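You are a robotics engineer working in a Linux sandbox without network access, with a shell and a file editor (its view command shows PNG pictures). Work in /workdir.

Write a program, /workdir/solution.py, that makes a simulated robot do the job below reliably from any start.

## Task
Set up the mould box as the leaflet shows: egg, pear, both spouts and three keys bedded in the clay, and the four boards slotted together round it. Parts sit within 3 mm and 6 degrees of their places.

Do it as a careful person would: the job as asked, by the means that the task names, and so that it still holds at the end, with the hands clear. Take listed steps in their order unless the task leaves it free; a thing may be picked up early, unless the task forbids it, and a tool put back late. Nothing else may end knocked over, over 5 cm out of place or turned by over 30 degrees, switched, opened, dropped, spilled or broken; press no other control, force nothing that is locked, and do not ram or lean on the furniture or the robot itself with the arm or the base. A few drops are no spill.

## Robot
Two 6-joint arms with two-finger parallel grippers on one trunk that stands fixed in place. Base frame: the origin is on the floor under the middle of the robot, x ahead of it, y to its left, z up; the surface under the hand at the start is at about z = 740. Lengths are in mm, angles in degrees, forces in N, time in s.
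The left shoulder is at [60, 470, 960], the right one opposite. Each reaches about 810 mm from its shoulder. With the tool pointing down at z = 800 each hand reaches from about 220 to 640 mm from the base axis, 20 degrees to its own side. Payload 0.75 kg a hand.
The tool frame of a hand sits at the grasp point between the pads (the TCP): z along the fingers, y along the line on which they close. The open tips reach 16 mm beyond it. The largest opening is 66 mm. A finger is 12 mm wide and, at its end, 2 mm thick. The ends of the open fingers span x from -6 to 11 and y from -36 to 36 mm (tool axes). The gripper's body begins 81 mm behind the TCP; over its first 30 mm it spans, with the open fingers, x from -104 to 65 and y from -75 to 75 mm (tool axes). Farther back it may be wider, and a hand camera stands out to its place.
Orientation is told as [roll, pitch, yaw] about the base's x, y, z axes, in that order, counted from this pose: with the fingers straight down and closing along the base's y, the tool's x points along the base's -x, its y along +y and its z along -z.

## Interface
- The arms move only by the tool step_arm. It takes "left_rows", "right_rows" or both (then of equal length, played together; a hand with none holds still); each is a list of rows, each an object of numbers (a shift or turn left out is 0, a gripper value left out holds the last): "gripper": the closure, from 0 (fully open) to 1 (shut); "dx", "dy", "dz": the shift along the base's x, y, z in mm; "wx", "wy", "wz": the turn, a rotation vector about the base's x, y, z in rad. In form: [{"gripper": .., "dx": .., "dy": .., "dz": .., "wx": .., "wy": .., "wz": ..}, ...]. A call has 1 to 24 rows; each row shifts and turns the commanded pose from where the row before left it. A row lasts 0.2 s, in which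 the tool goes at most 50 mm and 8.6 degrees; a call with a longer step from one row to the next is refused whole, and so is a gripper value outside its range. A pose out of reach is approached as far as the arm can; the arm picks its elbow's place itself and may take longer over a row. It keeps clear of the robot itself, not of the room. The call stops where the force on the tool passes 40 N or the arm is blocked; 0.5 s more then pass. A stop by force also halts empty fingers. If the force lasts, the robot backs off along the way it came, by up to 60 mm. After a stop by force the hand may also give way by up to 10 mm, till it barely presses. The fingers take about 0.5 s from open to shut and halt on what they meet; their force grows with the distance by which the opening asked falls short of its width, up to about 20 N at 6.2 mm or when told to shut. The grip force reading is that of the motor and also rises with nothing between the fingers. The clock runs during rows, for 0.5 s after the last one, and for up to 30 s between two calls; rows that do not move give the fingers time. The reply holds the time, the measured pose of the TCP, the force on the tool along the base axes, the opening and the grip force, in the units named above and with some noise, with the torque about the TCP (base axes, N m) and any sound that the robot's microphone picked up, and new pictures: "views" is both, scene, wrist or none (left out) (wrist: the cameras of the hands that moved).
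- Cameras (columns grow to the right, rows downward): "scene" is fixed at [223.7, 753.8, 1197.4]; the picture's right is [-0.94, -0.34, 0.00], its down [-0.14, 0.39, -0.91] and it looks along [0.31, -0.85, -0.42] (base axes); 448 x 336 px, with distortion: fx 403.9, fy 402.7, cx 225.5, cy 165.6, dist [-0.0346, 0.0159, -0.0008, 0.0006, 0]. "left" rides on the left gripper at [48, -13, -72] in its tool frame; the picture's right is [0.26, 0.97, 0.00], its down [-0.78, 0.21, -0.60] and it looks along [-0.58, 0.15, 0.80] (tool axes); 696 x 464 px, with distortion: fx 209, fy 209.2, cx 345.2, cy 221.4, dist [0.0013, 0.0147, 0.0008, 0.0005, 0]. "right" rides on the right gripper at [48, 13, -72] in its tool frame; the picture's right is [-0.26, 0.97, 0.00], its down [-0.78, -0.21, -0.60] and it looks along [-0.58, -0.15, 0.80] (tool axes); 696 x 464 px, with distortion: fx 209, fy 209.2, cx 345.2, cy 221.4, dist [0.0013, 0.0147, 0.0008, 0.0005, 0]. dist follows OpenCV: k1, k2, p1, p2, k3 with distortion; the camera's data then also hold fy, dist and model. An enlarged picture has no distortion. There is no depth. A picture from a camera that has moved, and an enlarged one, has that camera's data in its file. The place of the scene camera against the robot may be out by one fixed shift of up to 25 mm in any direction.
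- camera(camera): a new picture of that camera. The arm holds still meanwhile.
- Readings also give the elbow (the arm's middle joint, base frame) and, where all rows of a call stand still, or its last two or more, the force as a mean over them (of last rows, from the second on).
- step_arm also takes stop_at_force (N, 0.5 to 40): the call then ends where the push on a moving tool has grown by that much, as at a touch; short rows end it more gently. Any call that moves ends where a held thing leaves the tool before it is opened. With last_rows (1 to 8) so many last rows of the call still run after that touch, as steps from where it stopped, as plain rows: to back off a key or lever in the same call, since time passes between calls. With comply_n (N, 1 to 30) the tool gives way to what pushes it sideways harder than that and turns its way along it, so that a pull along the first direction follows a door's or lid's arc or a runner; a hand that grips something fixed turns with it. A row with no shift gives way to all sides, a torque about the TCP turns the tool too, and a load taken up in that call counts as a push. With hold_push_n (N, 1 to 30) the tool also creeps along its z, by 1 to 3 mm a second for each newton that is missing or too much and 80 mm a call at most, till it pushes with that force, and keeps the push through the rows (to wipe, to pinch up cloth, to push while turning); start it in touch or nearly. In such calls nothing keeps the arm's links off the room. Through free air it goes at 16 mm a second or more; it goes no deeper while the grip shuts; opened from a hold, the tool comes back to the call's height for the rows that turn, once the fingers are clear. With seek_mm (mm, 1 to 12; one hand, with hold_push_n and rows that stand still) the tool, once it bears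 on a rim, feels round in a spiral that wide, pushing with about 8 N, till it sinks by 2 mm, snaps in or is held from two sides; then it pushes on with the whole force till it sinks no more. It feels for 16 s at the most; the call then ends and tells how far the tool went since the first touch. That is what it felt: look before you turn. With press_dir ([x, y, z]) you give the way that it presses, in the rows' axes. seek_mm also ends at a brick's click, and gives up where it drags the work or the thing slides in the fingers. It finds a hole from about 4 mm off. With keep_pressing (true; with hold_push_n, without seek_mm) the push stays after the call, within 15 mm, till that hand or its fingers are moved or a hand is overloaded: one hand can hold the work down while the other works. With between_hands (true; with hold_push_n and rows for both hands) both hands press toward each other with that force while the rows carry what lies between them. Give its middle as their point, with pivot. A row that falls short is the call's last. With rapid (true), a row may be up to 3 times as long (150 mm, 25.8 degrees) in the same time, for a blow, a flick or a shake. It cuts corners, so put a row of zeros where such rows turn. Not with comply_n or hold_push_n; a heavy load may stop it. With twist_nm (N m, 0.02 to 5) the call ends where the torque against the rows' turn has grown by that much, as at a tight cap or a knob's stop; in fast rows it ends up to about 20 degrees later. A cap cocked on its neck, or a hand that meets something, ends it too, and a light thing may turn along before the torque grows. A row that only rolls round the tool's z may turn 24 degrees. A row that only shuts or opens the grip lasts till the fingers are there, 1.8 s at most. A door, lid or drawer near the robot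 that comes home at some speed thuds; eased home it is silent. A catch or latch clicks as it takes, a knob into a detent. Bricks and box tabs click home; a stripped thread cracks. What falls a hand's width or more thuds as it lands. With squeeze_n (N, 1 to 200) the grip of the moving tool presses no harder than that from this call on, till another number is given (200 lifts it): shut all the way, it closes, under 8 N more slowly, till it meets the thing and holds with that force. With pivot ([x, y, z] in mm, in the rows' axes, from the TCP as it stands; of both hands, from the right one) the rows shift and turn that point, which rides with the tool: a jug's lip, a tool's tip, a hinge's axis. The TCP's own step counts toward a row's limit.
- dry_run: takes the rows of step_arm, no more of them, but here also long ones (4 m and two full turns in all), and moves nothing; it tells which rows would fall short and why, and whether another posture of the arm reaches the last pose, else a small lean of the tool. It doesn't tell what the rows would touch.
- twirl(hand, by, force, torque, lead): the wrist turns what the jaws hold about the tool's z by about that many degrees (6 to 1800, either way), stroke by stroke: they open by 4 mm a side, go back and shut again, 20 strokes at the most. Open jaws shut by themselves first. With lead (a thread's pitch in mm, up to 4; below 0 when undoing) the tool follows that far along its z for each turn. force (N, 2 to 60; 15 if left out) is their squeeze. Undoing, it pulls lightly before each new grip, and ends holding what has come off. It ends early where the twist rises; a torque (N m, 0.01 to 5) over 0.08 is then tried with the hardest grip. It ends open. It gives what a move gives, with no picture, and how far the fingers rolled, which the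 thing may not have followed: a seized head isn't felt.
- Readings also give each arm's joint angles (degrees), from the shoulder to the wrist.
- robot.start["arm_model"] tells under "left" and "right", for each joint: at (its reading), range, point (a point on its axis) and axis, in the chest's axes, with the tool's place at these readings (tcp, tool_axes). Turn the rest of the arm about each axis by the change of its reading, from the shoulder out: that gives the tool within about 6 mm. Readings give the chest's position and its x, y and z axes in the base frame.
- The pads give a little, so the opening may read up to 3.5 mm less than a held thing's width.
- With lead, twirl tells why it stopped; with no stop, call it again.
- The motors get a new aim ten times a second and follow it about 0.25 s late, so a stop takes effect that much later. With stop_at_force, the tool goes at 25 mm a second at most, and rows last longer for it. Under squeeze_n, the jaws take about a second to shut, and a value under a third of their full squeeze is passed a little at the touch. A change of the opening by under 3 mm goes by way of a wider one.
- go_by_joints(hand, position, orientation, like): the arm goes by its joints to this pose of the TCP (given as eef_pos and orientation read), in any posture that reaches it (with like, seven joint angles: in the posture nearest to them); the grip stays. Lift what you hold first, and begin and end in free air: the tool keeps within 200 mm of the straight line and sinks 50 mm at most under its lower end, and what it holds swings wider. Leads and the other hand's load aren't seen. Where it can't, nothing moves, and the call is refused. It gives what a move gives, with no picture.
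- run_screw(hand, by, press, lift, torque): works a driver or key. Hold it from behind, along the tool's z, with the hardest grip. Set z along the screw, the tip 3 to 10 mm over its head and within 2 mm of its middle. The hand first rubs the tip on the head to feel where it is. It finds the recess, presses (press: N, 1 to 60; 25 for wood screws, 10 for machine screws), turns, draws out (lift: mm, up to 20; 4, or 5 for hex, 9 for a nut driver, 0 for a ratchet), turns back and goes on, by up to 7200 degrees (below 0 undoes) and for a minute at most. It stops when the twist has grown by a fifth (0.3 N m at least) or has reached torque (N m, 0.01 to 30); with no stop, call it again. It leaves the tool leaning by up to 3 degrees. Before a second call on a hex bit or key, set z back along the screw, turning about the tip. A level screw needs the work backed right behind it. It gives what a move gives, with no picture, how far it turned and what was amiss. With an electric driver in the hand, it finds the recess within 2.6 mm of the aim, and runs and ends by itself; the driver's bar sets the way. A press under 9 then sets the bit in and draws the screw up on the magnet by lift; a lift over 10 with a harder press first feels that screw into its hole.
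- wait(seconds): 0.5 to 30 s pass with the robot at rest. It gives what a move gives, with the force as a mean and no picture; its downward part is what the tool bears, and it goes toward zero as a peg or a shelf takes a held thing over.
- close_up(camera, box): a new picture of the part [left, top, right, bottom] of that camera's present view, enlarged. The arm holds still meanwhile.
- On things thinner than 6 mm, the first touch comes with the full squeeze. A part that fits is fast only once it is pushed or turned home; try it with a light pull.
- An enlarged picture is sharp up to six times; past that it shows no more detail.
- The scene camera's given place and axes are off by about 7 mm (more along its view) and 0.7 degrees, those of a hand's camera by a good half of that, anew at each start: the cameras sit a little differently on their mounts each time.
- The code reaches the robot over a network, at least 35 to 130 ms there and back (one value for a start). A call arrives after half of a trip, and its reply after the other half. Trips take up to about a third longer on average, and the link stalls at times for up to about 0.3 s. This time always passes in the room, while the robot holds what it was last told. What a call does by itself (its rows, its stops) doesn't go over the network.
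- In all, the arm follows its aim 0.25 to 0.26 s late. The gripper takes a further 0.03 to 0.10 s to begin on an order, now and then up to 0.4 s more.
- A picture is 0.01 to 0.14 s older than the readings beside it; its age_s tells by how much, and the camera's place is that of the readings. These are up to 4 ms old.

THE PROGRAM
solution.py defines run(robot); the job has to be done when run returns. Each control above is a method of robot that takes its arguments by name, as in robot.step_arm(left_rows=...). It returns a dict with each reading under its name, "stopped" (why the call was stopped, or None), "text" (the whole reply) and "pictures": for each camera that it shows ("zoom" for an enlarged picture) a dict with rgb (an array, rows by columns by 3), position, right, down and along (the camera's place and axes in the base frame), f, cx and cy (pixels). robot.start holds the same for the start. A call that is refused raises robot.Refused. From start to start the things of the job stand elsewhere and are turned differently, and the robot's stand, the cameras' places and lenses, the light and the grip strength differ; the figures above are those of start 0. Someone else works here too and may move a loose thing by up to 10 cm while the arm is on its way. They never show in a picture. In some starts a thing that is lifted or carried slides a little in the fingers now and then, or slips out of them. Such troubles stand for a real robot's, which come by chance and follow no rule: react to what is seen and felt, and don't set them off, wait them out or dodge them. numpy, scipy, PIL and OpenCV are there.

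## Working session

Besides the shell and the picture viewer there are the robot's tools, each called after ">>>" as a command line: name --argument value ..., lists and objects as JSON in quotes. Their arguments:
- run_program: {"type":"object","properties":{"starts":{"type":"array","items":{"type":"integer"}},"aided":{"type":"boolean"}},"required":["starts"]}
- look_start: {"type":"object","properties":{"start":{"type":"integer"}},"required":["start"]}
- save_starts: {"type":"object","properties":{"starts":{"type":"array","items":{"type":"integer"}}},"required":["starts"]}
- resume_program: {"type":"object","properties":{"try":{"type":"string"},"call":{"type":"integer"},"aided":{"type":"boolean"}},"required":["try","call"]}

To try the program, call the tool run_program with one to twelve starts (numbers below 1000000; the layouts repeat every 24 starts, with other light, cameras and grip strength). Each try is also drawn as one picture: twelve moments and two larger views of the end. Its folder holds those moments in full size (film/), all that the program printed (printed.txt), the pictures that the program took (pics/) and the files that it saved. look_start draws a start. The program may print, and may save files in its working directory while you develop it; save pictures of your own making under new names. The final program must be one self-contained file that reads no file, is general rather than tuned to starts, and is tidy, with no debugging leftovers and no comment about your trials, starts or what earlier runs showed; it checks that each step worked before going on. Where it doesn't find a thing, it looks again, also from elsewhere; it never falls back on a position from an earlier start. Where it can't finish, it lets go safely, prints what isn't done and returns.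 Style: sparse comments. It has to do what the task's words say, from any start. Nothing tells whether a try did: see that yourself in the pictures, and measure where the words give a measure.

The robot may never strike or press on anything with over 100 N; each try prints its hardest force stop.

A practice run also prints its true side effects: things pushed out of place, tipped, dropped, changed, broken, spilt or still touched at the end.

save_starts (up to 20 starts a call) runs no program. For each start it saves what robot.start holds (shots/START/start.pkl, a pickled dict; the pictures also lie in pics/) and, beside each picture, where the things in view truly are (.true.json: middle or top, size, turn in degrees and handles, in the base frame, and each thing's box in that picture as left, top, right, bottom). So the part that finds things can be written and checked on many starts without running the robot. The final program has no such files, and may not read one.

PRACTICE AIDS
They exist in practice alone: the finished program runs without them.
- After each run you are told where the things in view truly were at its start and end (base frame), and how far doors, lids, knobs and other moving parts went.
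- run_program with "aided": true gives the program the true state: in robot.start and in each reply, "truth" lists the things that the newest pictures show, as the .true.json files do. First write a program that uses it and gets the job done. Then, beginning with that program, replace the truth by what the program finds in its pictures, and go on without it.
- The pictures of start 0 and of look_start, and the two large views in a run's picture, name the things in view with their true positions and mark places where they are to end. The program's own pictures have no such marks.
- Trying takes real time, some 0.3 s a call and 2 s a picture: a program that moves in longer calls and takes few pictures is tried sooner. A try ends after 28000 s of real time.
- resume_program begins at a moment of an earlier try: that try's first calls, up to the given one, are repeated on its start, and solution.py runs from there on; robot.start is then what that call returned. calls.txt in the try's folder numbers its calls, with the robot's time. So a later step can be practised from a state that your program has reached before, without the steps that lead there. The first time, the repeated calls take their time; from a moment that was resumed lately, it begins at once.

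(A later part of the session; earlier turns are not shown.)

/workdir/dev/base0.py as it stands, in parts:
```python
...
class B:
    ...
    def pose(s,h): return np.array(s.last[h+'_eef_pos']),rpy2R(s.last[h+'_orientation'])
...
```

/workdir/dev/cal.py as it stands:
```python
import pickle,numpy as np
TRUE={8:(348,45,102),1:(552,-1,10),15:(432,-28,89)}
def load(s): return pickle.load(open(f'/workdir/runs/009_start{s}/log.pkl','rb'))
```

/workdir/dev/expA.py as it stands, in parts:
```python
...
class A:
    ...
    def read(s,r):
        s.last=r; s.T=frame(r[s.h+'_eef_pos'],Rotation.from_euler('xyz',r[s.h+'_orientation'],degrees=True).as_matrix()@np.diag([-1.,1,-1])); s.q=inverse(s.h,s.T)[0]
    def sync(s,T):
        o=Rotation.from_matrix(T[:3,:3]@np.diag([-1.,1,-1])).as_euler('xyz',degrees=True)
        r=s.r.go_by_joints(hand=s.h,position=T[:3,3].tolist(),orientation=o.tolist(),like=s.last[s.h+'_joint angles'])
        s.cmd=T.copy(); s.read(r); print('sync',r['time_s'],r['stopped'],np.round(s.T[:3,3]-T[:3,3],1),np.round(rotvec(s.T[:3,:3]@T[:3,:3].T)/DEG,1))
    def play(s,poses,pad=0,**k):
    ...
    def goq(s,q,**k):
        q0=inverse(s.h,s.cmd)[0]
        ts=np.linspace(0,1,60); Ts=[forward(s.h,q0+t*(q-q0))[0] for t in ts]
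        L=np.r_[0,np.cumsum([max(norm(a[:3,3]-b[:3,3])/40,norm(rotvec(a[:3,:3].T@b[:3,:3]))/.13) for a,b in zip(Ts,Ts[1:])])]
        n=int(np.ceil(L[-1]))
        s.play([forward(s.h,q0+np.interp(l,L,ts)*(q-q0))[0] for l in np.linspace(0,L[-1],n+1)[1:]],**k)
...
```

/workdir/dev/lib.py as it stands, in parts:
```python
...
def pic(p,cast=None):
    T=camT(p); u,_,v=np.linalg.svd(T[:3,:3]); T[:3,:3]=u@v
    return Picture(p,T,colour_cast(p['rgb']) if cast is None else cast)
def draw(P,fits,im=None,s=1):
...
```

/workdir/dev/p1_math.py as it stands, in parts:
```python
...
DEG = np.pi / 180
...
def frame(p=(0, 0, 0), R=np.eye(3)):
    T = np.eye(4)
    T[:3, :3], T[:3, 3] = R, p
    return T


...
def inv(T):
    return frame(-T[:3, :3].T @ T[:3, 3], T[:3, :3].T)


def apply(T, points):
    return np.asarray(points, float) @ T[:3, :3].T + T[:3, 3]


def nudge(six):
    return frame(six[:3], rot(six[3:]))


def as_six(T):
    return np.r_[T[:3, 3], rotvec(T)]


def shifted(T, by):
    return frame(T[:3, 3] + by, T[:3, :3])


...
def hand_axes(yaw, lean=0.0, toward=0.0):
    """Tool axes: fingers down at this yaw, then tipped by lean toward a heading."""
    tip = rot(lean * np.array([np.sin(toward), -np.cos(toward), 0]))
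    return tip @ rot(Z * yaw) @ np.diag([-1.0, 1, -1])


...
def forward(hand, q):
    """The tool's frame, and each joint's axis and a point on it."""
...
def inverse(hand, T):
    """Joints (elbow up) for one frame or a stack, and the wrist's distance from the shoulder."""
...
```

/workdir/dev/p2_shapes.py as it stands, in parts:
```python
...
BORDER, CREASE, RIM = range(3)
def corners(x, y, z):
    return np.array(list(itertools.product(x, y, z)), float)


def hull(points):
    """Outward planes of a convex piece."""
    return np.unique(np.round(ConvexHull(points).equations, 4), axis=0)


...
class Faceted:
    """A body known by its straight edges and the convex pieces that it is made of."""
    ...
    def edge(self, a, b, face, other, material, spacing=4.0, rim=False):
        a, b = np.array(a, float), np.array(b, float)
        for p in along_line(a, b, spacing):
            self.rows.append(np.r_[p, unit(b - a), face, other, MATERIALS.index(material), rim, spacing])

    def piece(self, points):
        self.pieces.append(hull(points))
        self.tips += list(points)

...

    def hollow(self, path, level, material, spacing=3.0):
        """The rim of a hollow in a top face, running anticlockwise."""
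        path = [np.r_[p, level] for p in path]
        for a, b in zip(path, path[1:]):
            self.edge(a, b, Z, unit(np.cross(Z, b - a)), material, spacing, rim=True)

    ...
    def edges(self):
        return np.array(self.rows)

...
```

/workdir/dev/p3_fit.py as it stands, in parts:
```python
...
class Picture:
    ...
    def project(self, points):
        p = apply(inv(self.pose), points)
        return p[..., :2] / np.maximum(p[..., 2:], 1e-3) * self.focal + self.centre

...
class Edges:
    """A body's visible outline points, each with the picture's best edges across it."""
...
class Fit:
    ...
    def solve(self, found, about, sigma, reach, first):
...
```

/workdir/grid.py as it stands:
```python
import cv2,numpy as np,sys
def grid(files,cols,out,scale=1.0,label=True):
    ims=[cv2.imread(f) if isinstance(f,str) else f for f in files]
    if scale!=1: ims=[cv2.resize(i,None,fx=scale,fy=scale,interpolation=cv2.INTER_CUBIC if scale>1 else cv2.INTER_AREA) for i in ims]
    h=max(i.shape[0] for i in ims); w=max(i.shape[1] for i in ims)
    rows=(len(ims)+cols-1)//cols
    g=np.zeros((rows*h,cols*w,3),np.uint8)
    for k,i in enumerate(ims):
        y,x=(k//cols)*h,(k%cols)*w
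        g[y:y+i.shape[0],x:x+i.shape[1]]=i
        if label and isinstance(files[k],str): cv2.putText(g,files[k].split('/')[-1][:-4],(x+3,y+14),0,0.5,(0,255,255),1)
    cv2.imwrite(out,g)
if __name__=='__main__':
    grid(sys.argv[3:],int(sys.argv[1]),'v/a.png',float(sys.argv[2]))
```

View /workdir/v/a.png

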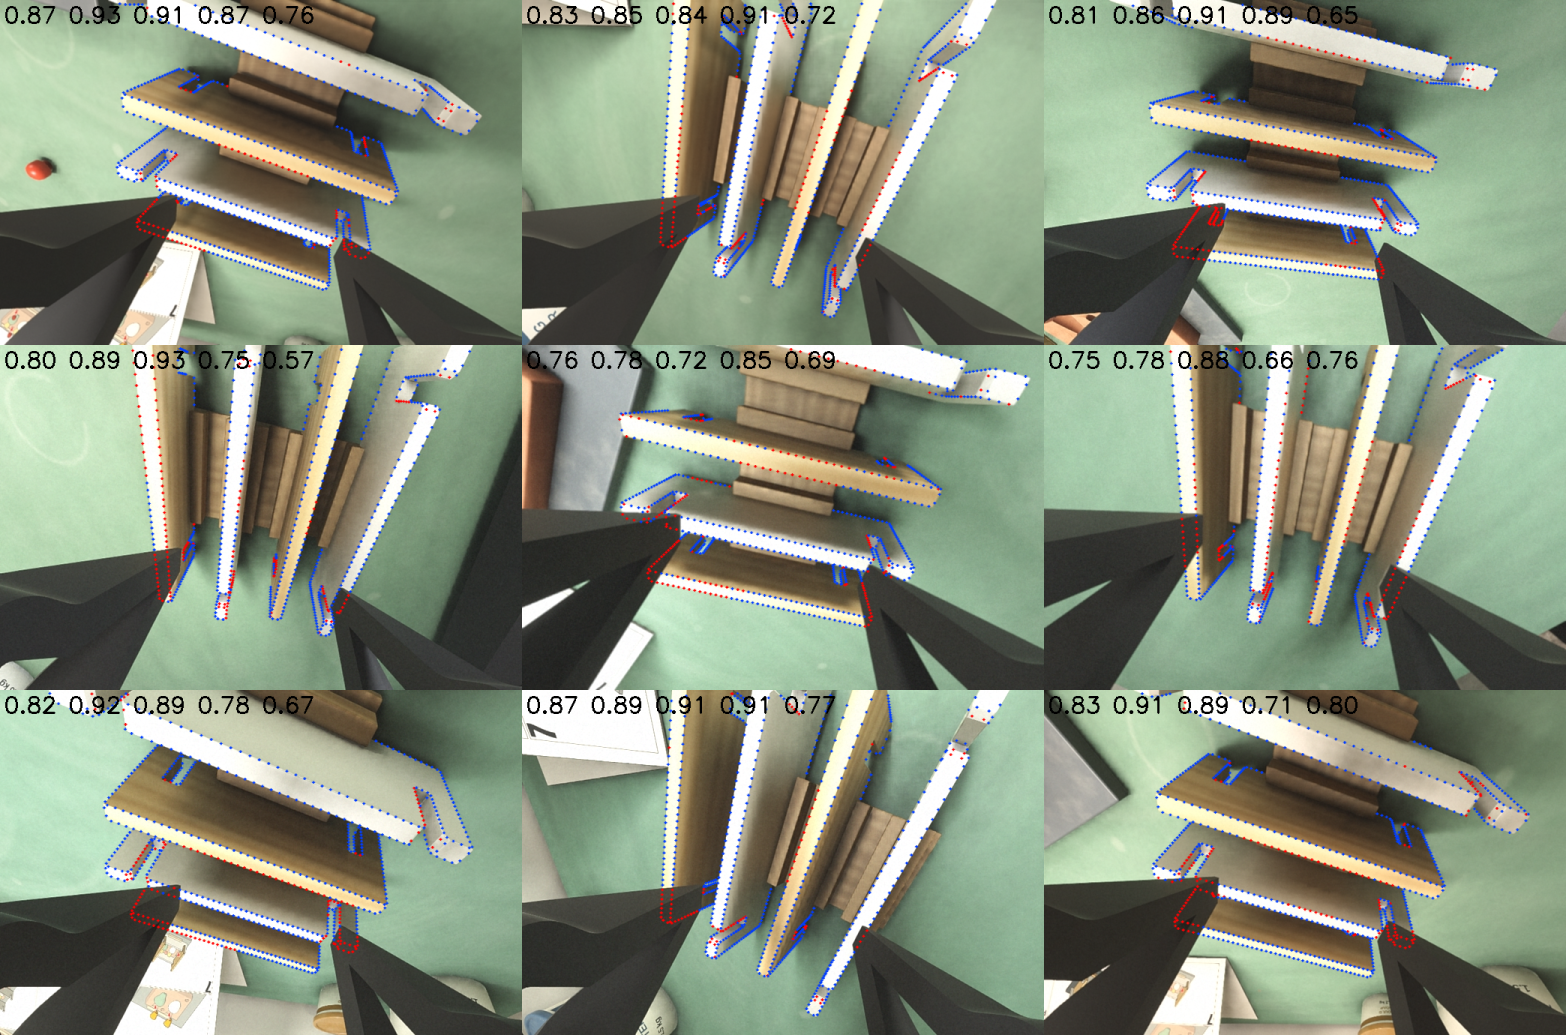

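View /workdir/v/b.png

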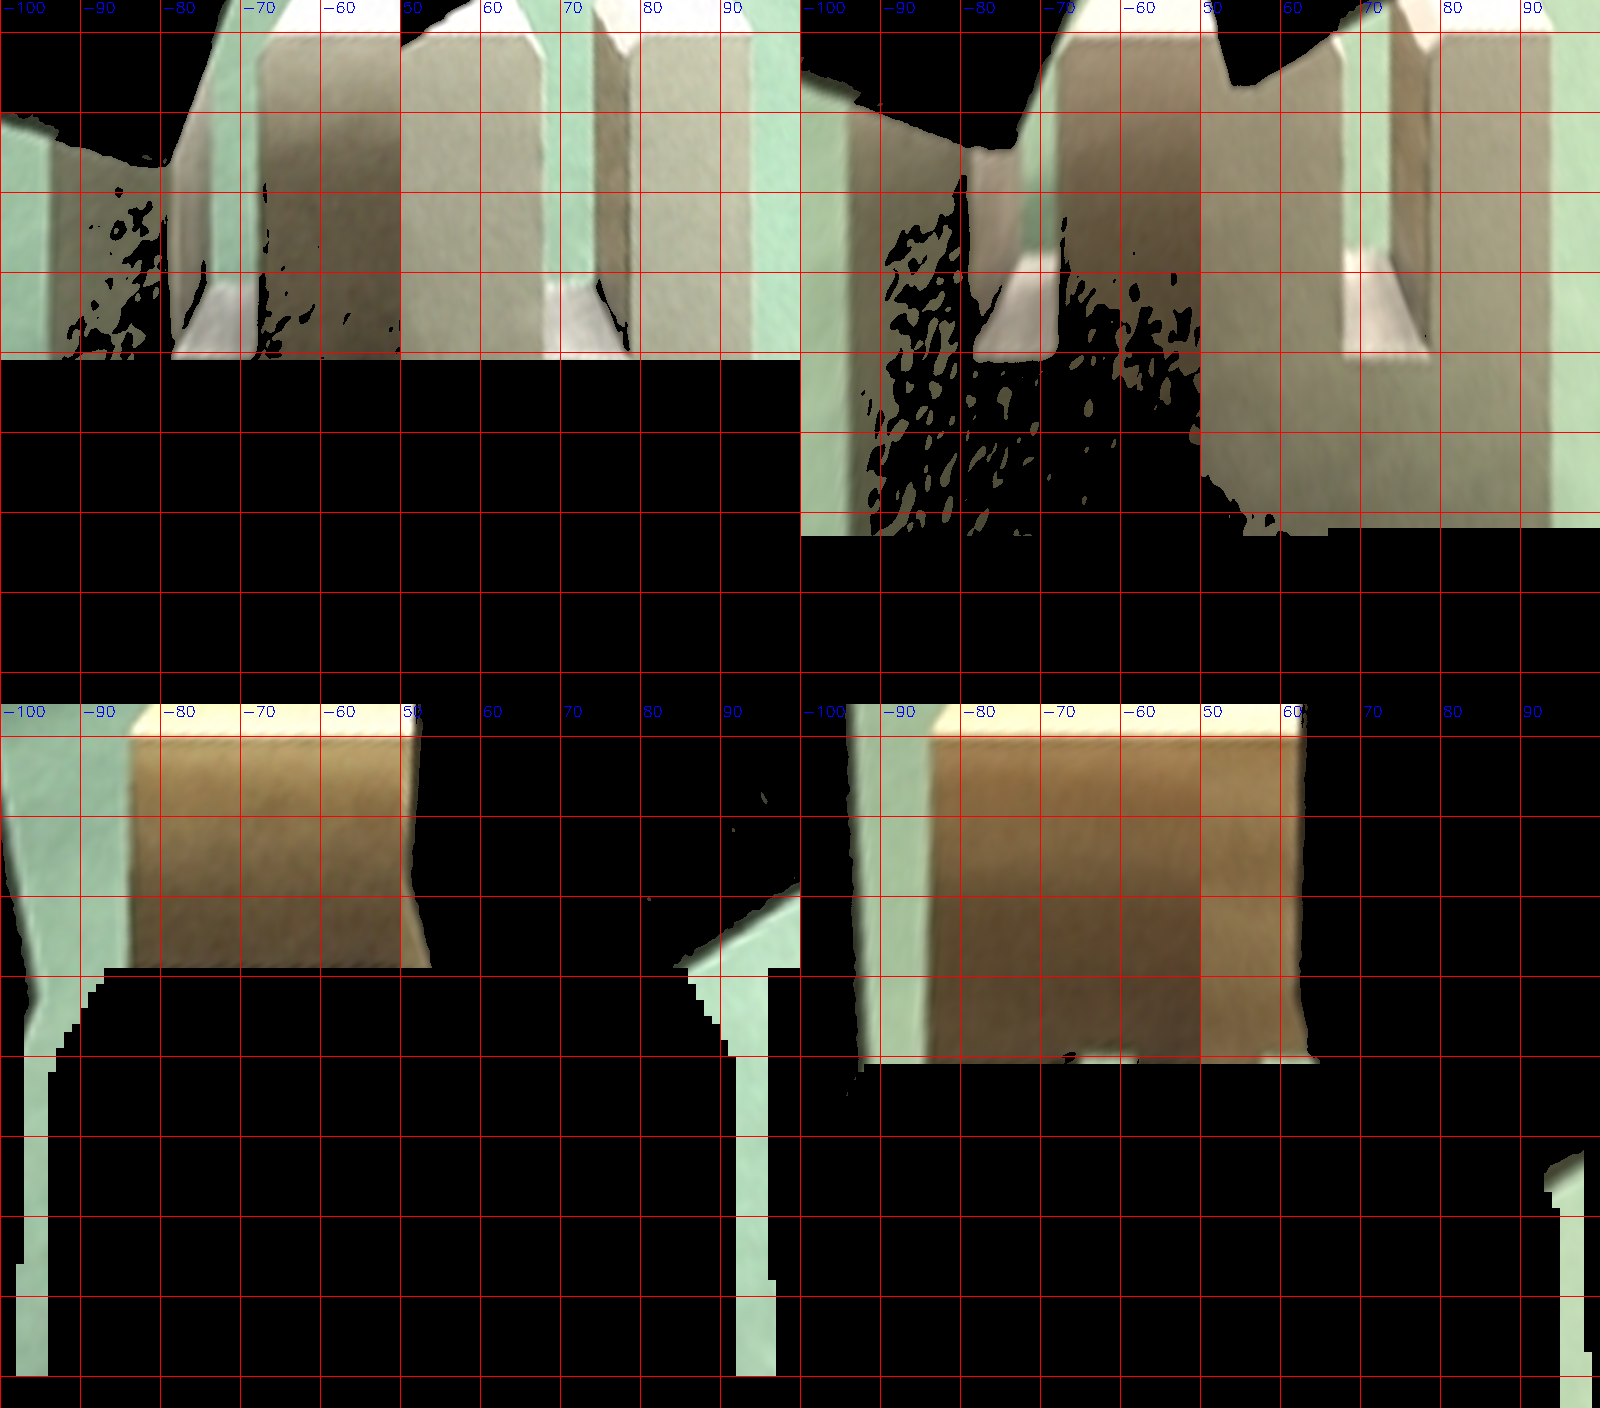

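```bash
cd /workdir && python3 - <<'E'
import sys; sys.path+=['dev']
from lib import *
f=[e for e in load(15) if e[0]=='finger' and e[1]=='left']
ims=[]
for e in (f[1],f[3],f[5],f[7]):
    im=(255*(e[4]['rgb'][...,::-1]/255.*2.6).clip(0,1)**1.1).astype('u1').copy(); P=pic(e[4]); g=e[2]/2
    for s in (-1,1):
        for p in ((-6,s*g,16),(6,s*g,16),(0,s*g,0)):
            cv2.circle(im,tuple(P.project(apply(e[3],p)).astype(int)),3,(0,0,255),-1)
    ims.append(im); print(e[2],inv(e[3])@P.pose[:,3])
grid(ims,2,'v/a.png',1.1)
E
```

```text
66.1 [ 48.85 -13.47 -71.42   1.  ]
42.9 [ 48.75 -13.3  -71.59   1.  ]
20.1 [ 48.63 -13.38 -71.69   1.  ]
0.0 [ 48.66 -13.51 -71.59   1.  ]
```

View /workdir/v/a.png

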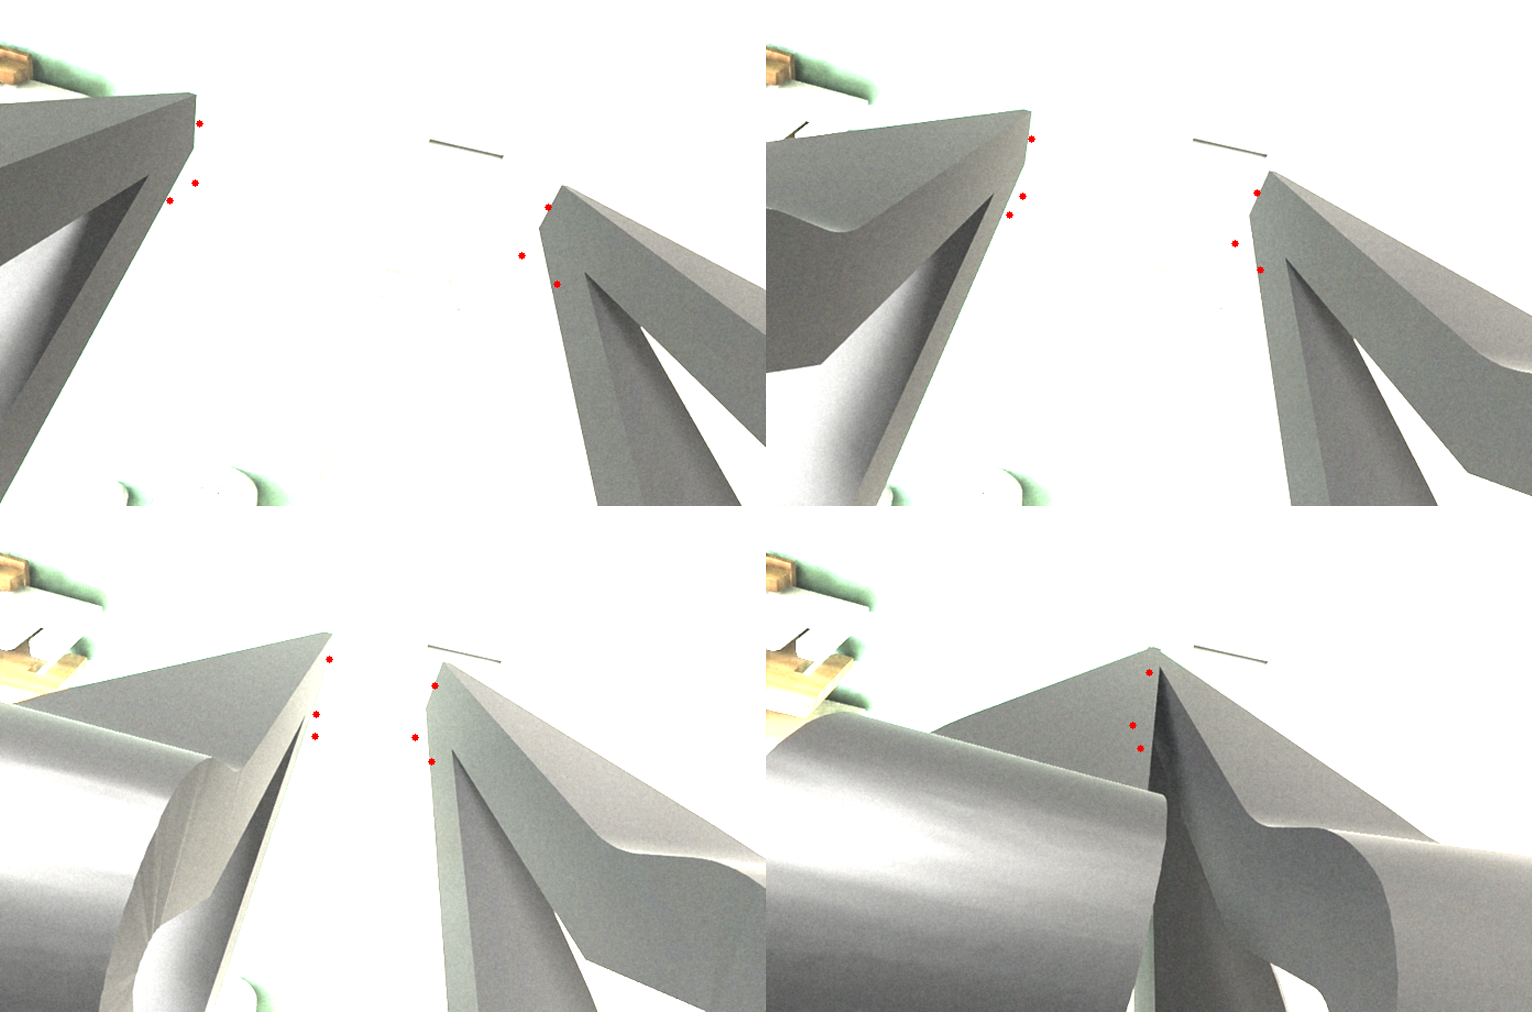

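```bash
cd /workdir && python3 - <<'E'
s=open('dev/p2_shapes.py').read()
s=s.replace('''    def hollow(self''','''    def convex(self, points, material, spacing=4.0):
        self.piece(points)
        planes = self.pieces[-1]
        on = abs(points @ planes[:, :3].T + planes[:, 3]) < 0.02
        for i, j in itertools.combinations(range(len(planes)), 2):
            ends = points[on[:, i] & on[:, j]]
            if len(ends) == 2:
                self.edge(*ends, planes[i, :3], planes[j, :3], material, spacing)

    def hollow(self''')
s=s.replace("np.unique(np.round(ConvexHull(points).equations, 4), axis=0)","planes[np.unique(np.round(planes, 3) + 0.0, axis=0, return_index=True)[1]]").replace('''    """Outward planes of a convex piece."""
''','''    """Outward planes of a convex piece."""
    planes = ConvexHull(points).equations
''')
open('dev/p2_shapes.py','w').write(s)
E
cat > dev/t_finger.py <<'E'
from lib import *
from scipy.spatial import cKDTree
def mk(t,g):
    xa,xb,xc,xd,th,T,i1,i0=t; s=Faceted(); 
    for k in (-1,1):
        s.convex(np.r_[corners((xa,xb),k*(g/2+i0+np.array([0,th])),[16]),corners((xc,xd),k*(g/2+np.array([i1,T])),[-14])],'black',1.9)
    s.rows=[r for r in s.rows if r[2]>-13.9]
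    return s
V=[]
for s in (8,1,15):
    for e in load(s):
        if e[0]=='finger' and e[2]>30 or e[0]=='finger' and e[2]>10 and 'dist' not in e[4]:
            P=pic(e[4],np.zeros(3)); P.pose=inv(e[3])@P.pose; V.append(((s,e[1]),e[2],P,'dist' in e[4]))
keys=sorted({v[0] for v in V}); th=np.array([-2.,7,-14,19,1.5,13,1,0]); M={k:np.eye(4) for k in keys}
for it in range(5):
    H=np.eye(8+36)*1e-4; G=np.zeros(44); sup=[]
    for ki,k in enumerate(keys):
        vs=[v for v in V if v[0]==k and not v[3]]
        if it<2:
            v=vs[0]; M[k]=max((Fit([v[2]],mk(th,v[1]),M[k]@frame(d),[4,4,4,.007,.007,.007],10) for d in ((0,0,0),(4,0,0),(-4,0,0))),key=lambda f:f.support).pose
        for v in vs:
            m=mk(th,v[1]); e=Edges(v[2],m,M[k],3 if it<3 else 1.5,()); p=apply(inv(M[k]),e.points); n=e.normals@M[k][:3,:3]
            w=e.score*np.exp(-.5*(e.offset/(1.5 if it<3 else .5))**2); j=w.argmax(1); r=e.offset[np.arange(len(j)),j]; w=w.max(1)*np.where(e.kind==BORDER,1,.5)*(1+3*(p[:,2]>12)); sup.append(np.median(abs(r)))
            dP=[]
            for a in range(8):
                m2=mk(th+1e-3*np.eye(8)[a],v[1]).edges[:,:3]; dP.append((m2[cKDTree(m2).query(p)[1]]-p)/1e-3)
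            J=np.zeros((len(p),44)); J[:,:8]=np.einsum('ni,kni->nk',n,np.clip(dP,-1.01,1.01)); J[:,8+6*ki:14+6*ki]=np.c_[n,np.cross(p,n)]
            H+=J.T@(w[:,None]*J)/.09; G+=J.T@(w*r)/.09
        pr=1/np.r_[[3]*3,[.006]*3]**2*30; sl=np.s_[8+6*ki:14+6*ki]; H[sl,sl]+=np.diag(pr*[.03,.03,.03,1,1,1]); G[sl]-=pr*[.03,.03,.03,1,1,1]*as_six(M[k])
    d=np.linalg.solve(H,G); th+=d[:8]
    for ki,k in enumerate(keys): M[k]=M[k]@nudge(d[8+6*ki:14+6*ki])
    print(th,np.mean(sup))
for k in keys:
    print(k,as_six(inv(M[k]))/[1,1,1,DEG,DEG,DEG],[ (round(v[1]),v[3],np.round(as_six(inv(M[k])@Fit([v[2]],mk(th,v[1]),M[k],[3,3,3,1e-4,1e-4,1e-4],3).pose)[:3],1).tolist()) for v in V if v[0]==k])
ims=[draw(v[2],[Fit([v[2]],mk(th,v[1]),M[v[0]],[.01,.01,.01,1e-4,1e-4,1e-4],1.5)]) for v in V if not v[3]]
grid(ims[:3]+ims[-3:],3,'v/a.png',.75)
E
python3 dev/t_finger.py
```

```text
[ -0.6    9.38 -11.34  19.96   1.5   13.     2.89  -0.05] 0.6655502666247912
[ -0.56   9.14 -11.48  16.8    2.83  12.56   3.02  -0.08] 0.31056256978076124
[ -0.49   9.35 -11.13  15.43   1.68  14.84   2.87  -0.09] 0.2028510145097252
[ -0.49   9.44 -11.16  15.28   1.54  15.15   2.86  -0.1 ] 0.08957183169292694
[ -0.48   9.46 -11.23  15.25   1.54  15.23   2.89  -0.1 ] 0.0888359011567818
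(1, 'left') [-3.46  5.72  9.25  0.11 -0.02 -0.26] [(66, True, [0.1, -0.2, -0.0]), (66, False, [-0.0, -0.0, 0.2]), (43, True, [0.4, -0.2, -0.7]), (43, False, [0.2, -0.1, -0.2]), (20, False, [-0.5, 0.1, 0.9])]
(1, 'right') [-0.34  4.76  0.13  0.04 -0.02 -0.01] [(66, True, [0.3, -0.0, -0.5]), (66, False, [0.0, -0.0, 0.1]), (43, True, [0.4, 0.1, -1.1]), (43, False, [0.1, 0.0, -0.3]), (20, False, [-0.5, -0.3, 1.1])]
(8, 'left') [ 4.89  0.58 -7.38  0.01  0.05 -0.04] [(66, True, [0.3, -0.2, -0.7]), (66, False, [0.0, 0.1, 0.1]), (43, True, [0.5, -0.3, -1.6]), (43, False, [0.1, -0.1, -0.4]), (20, False, [-0.0, 0.0, 0.1])]
(8, 'right') [ 3.16 -2.07 -1.82 -0.14  0.01  0.07] [(66, True, [0.0, -0.2, -0.6]), (66, False, [-0.2, -0.1, -0.1]), (43, True, [0.6, 0.1, -0.9]), (43, False, [0.3, 0.1, -0.3]), (20, False, [0.1, 0.2, -0.2])]
(15, 'left') [-2.48  0.59  1.66  0.03  0.01  0.02] [(66, True, [0.2, -0.2, -0.2]), (66, False, [0.0, 0.0, 0.3]), (43, True, [0.3, -0.2, -1.1]), (43, False, [0.1, -0.0, -0.3]), (20, False, [0.3, -0.3, -1.1])]
(15, 'right') [-1.75 -1.28  2.54 -0.02 -0.03  0.15] [(66, True, [0.1, 0.2, 0.0]), (66, False, [-0.1, 0.2, 0.3]), (43, True, [0.3, -0.1, -0.6]), (43, False, [0.0, -0.1, -0.2]), (20, False, [0.3, 0.1, -0.9])]
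```

View /workdir/v/a.png

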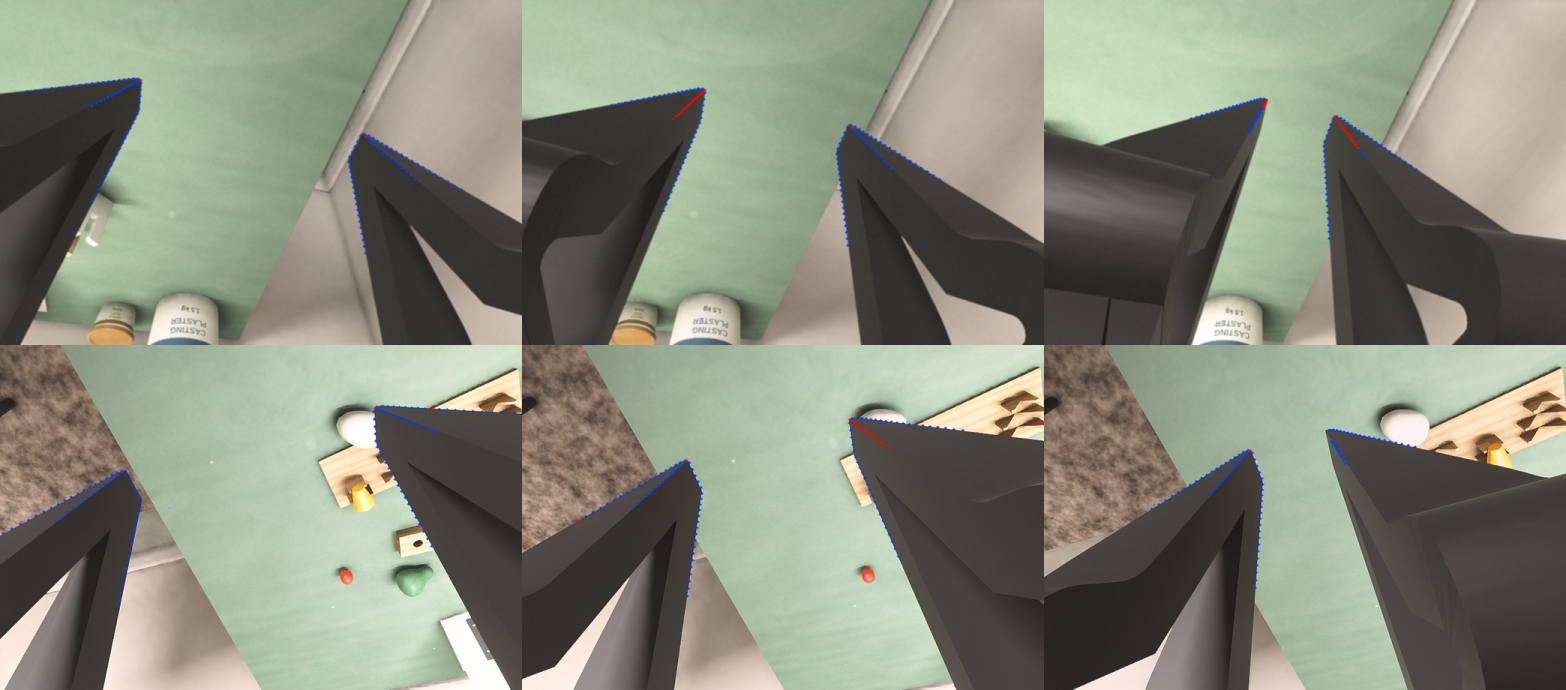

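```bash
cd /workdir && cat > dev/exp_rep.py <<'E'
def run(robot):
    log=[]; a=A(robot,'right',log); np.set_printoptions(precision=2,suppress=True,linewidth=170)
    f=open('out.txt','w')
    T=frame((480,-60,900),hand_axes(0.3,25*DEG,45*DEG)); q,span=inverse('right',T); print(q/DEG,span,file=f)
    a.goq(q,pad=2); a.sync(T)
    def show(tag): print(tag,'%.1f'%a.last['time_s'],a.T[:3,3]-a.cmd[:3,3],(a.q-inverse('right',a.cmd)[0])/DEG,file=f)
    show('sync')
    for i in range(5): a.play([shifted(a.cmd,(.001,0,0))]); show('A')
    for i in range(4): a.play([shifted(T,Z*z) for z in (10,20,30)]); show('up'); a.play([shifted(T,Z*z) for z in np.linspace(28,0,15)],pad=2); show('C')
    q2=q+np.array([1.5,-2,0,1.5,1.5,1.5])*DEG
    for i in range(4):
        a.play([forward('right',q+(q2-q)*t)[0] for t in (.5,1)],pad=1); show('away')
        a.play([forward('right',q+(q2-q)*t)[0] for t in np.linspace(1,0,13)[1:]],pad=2); show('back')
    for i in range(8): a.read(robot.wait(seconds=3)); show('D')
    for i in range(24): a.play([shifted(a.cmd,(0,0,-.5))]); show('B')
    for i in range(3): a.sync(shifted(T,Z*20)); show('F up'); a.sync(T); show('F')
    for i in range(3): a.play([shifted(T,Z*z) for z in (10,20,30)]); a.play([shifted(T,Z*z) for z in np.linspace(28,0,15)],pad=2,stop_at_force=25); show('E')
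    f.close()
E
cat dev/p1_math.py dev/expA.py dev/exp_rep.py | sed "s/; print('sync'.*$//" > solution.py
```

```text
(no output)
```

>>> run_program --starts '[8]'

```text
start 8: the program ran to its end; ended at 117 s after 67 calls; force stops 0; side effects: none; picture: runs/015_start8/film.png
truly, at the start (base frame, mm): mould board middle [348.0, 45.0, 763.0], turned 102.0 degrees; clay egg middle [421.0, -189.0, 759.0], turned 116.0 degrees; pouring spout middle [526.0, -199.0, 774.0], turned -86.0 degrees; clay pear middle [621.0, -312.0, 757.0], turned -121.0 degrees; pouring spout middle [534.0, -309.0, 774.0], turned -86.0 degrees; mould key middle [688.0, -228.0, 753.0], turned -16.0 degrees; mould key middle [673.0, -184.0, 753.0], turned 137.0 degrees; mould key middle [376.0, -135.0, 753.0], turned -153.0 degrees; long board middle [576.0, 296.0, 788.0], turned -127.0 degrees; short board middle [613.0, 269.0, 788.0], turned -127.0 degrees; long board middle [650.0, 241.0, 788.0], turned -127.0 degrees; short board middle [687.0, 214.0, 788.0], turned -127.0 degrees
truly, at the end (base frame, mm): mould board middle [348.0, 45.0, 763.0], turned 102.0 degrees; clay egg middle [421.0, -189.0, 759.0], turned 116.0 degrees; pouring spout middle [526.0, -199.0, 774.0], turned -86.0 degrees; clay pear middle [621.0, -312.0, 757.0], turned -121.0 degrees; pouring spout middle [534.0, -309.0, 774.0], turned -86.0 degrees; mould key middle [688.0, -228.0, 753.0], turned -16.0 degrees; mould key middle [673.0, -184.0, 753.0], turned 137.0 degrees; mould key middle [376.0, -135.0, 753.0], turned -153.0 degrees; long board middle [576.0, 296.0, 788.0], turned -127.0 degrees; short board middle [613.0, 269.0, 788.0], turned -127.0 degrees; long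 board middle [650.0, 241.0, 788.0], turned -127.0 degrees; short board middle [687.0, 214.0, 788.0], turned -127.0 degrees; model rest middle [514.0, -225.0, 755.0], turned -86.0 degrees; key block middle [605.0, -185.0, 748.0], turned -90.0 degrees; board rack middle [631.0, 255.0, 754.0], turned -127.0 degrees; leaflet middle [885.0, 37.0, 873.0], turned -90.0 degrees
```

```bash
cd /workdir && cat $(ls -d runs/* | tail -1)/out.txt
```

```text
[44.19 34.07 74.2   0.47 46.73 26.76] 516.9503306876675
sync 6.0 [-4.2  0.4 -8.1] [ 0.41  0.52  0.44 -0.37  0.01  0.41]
A 6.8 [-4.1  0.3 -8.3] [ 0.36  0.51  0.51 -0.22 -0.1   0.26]
A 7.6 [-4.1  0.2 -8.4] [ 0.35  0.5   0.54 -0.21 -0.13  0.25]
A 8.4 [-4.   0.1 -8.6] [ 0.31  0.56  0.45 -0.13 -0.01  0.18]
A 9.2 [-4.  -0.1 -8.6] [ 0.3   0.53  0.5  -0.12 -0.03  0.16]
A 10.0 [-4.  -0.1 -8.8] [ 0.3   0.55  0.52 -0.12 -0.06  0.16]
up 11.2 [ -6.2  -2.5 -27.8] [ 0.28  1.96  1.31 -0.13 -0.41  0.08]
C 15.1 [-2.7  0.2 -7.3] [ 0.25  0.51  0.37 -0.21 -0.18  0.21]
up 16.3 [ -5.2  -2.8 -28.1] [ 0.2   2.08  1.15 -0.13 -0.38  0.09]
C 20.3 [-2.8 -0.6 -6.8] [ 0.19  0.35  0.55 -0.18 -0.21  0.14]
up 21.5 [ -5.9  -3.4 -27.3] [ 0.2   1.84  1.41 -0.14 -0.4   0.1 ]
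C 25.5 [-2.8 -0.2 -6.3] [ 0.14  0.48  0.15  0.15  0.28 -0.08]
up 26.7 [ -5.6  -3.1 -28. ] [ 0.15  2.12  0.99  0.06  0.01 -0.01]
C 30.7 [-2.2 -0.1 -6. ] [ 0.1   0.56 -0.05  0.17  0.4  -0.13]
away 31.9 [ -2.47  -2.6  -22.89] [ 0.09  2.14  0.09 -0.38  0.36  0.34]
back 35.2 [-4.7 -0.1 -7.9] [ 0.31  0.36  0.68  0.02 -0.09  0.55]
away 36.4 [ -4.07  -4.7  -26.49] [ 0.07  2.24  0.47 -0.43  0.57  0.09]
back 39.8 [-4.6  0.3 -7.4] [ 0.34  0.42  0.46 -0.01  0.12  0.41]
away 41.0 [ -1.77  -4.3  -22.69] [-0.2   1.92  0.48  0.09  0.09 -0.72]
back 44.4 [-5.2  0.1 -7.7] [0.28 0.44 0.42 0.33 0.35 0.2 ]
away 45.5 [ -2.37  -5.   -22.99] [-0.18  1.89  0.53  0.01  0.31 -0.12]
back 48.9 [-4.9  0.1 -6.6] [0.32 0.24 0.64 0.08 0.02 0.62]
D 52.5 [-4.9 -0.3 -7.4] [ 0.29  0.24  0.8   0.1  -0.14  0.57]
D 56.1 [-5.  -0.5 -8. ] [ 0.3   0.31  0.76  0.03 -0.04  0.65]
D 59.7 [-4.9 -0.8 -8.5] [0.25 0.37 0.74 0.12 0.01 0.56]
D 63.2 [-4.7 -1.  -9. ] [0.24 0.43 0.72 0.06 0.02 0.5 ]
D 66.8 [-4.6 -1.2 -9.4] [ 0.21  0.44  0.78  0.08 -0.05  0.46]
D 70.4 [-4.8 -1.2 -9.7] [ 0.24  0.5   0.69 -0.    0.11  0.57]
D 74.0 [ -4.7  -1.4 -10. ] [0.22 0.51 0.74 0.01 0.05 0.54]
D 77.5 [ -4.7  -1.7 -10.4] [ 0.2   0.5   0.84  0.03 -0.04  0.5 ]
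B 78.3 [-4.7 -1.8 -9.9] [0.19 0.45 0.82 0.03 0.03 0.49]
B 79.1 [-4.6 -1.7 -9.4] [0.19 0.45 0.73 0.03 0.13 0.5 ]
B 79.9 [-4.6 -1.8 -9. ] [0.18 0.41 0.72 0.03 0.17 0.49]
B 80.7 [-4.6 -1.7 -8.6] [0.19 0.39 0.66 0.03 0.25 0.5 ]
B 81.5 [-4.5 -1.7 -8.1] [0.18 0.37 0.6  0.03 0.33 0.49]
B 82.2 [-4.5 -1.7 -7.7] [0.18 0.35 0.56 0.03 0.39 0.49]
B 83.0 [-4.2 -1.3 -7. ] [0.19 0.28 0.6  0.03 0.2  0.46]
B 83.8 [-4.1 -1.4 -6.7] [0.17 0.26 0.58 0.03 0.24 0.44]
B 84.6 [-3.8 -1.  -6.1] [0.18 0.25 0.52 0.03 0.18 0.52]
B 85.4 [-3.8 -1.1 -5.8] [ 0.21  0.24  0.46 -0.1   0.3   0.64]
B 86.1 [-3.6 -0.9 -5.5] [ 0.19  0.2   0.5  -0.03  0.16  0.55]
B 86.9 [-3.6 -0.9 -5.2] [ 0.19  0.18  0.48 -0.04  0.2   0.55]
B 87.7 [-3.2 -0.8 -5.3] [0.15 0.19 0.52 0.05 0.02 0.44]
B 88.5 [-3.2 -0.9 -5. ] [0.14 0.16 0.52 0.05 0.05 0.43]
B 89.3 [-3.  -0.8 -5.9] [ 0.15  0.33  0.35 -0.01  0.18  0.5 ]
B 90.0 [-3.  -0.9 -5.6] [ 0.14  0.3   0.35 -0.01  0.21  0.49]
B 90.8 [-2.8 -0.6 -5.9] [ 0.13  0.32  0.41  0.06 -0.    0.42]
B 91.6 [-2.8 -0.7 -5.9] [ 0.14  0.38  0.27 -0.01  0.21  0.49]
B 92.4 [-2.9 -0.9 -5.9] [ 0.14  0.34  0.34 -0.    0.18  0.48]
B 93.2 [-3. -1. -6.] [ 0.14  0.32  0.4  -0.    0.15  0.48]
B 94.0 [-3.3 -1.3 -6.3] [ 0.13  0.26  0.57 -0.    0.04  0.48]
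B 94.7 [-3.3 -1.2 -6.9] [0.12 0.36 0.48 0.07 0.11 0.44]
B 95.5 [-3.3 -1.3 -6.5] [ 0.15  0.34  0.42 -0.07  0.24  0.57]
B 96.3 [-3.4 -1.5 -7.2] [0.11 0.4  0.43 0.07 0.25 0.35]
F up 97.2 [ -5.9  -3.9 -27.5] [ 0.13  1.94  1.27 -0.   -0.27  0.45]
F 98.0 [-2.5 -0.3 -8.5] [ 0.17  0.71  0.17 -0.08  0.12  0.59]
F up 98.9 [ -6.1  -4.3 -28. ] [ 0.11  1.88  1.47  0.01 -0.41  0.43]
F 99.7 [-2.4 -0.7 -8.2] [ 0.13  0.64  0.22 -0.06  0.13  0.53]
F up 100.6 [ -5.8  -4.  -27.6] [ 0.11  1.94  1.28  0.01 -0.29  0.43]
F 101.4 [-2.5 -1.  -8.4] [ 0.11  0.6   0.34 -0.05  0.06  0.51]
E 106.6 [-2.3 -0.9 -6.3] [ 0.11  0.38  0.36 -0.05  0.03  0.46]
E 111.9 [-2.2 -0.9 -6.9] [ 0.1   0.44  0.39 -0.04 -0.05  0.45]
E 117.0 [-2.5 -1.7 -8.8] [ 0.06  0.53  0.54 -0.02 -0.08  0.44]
```

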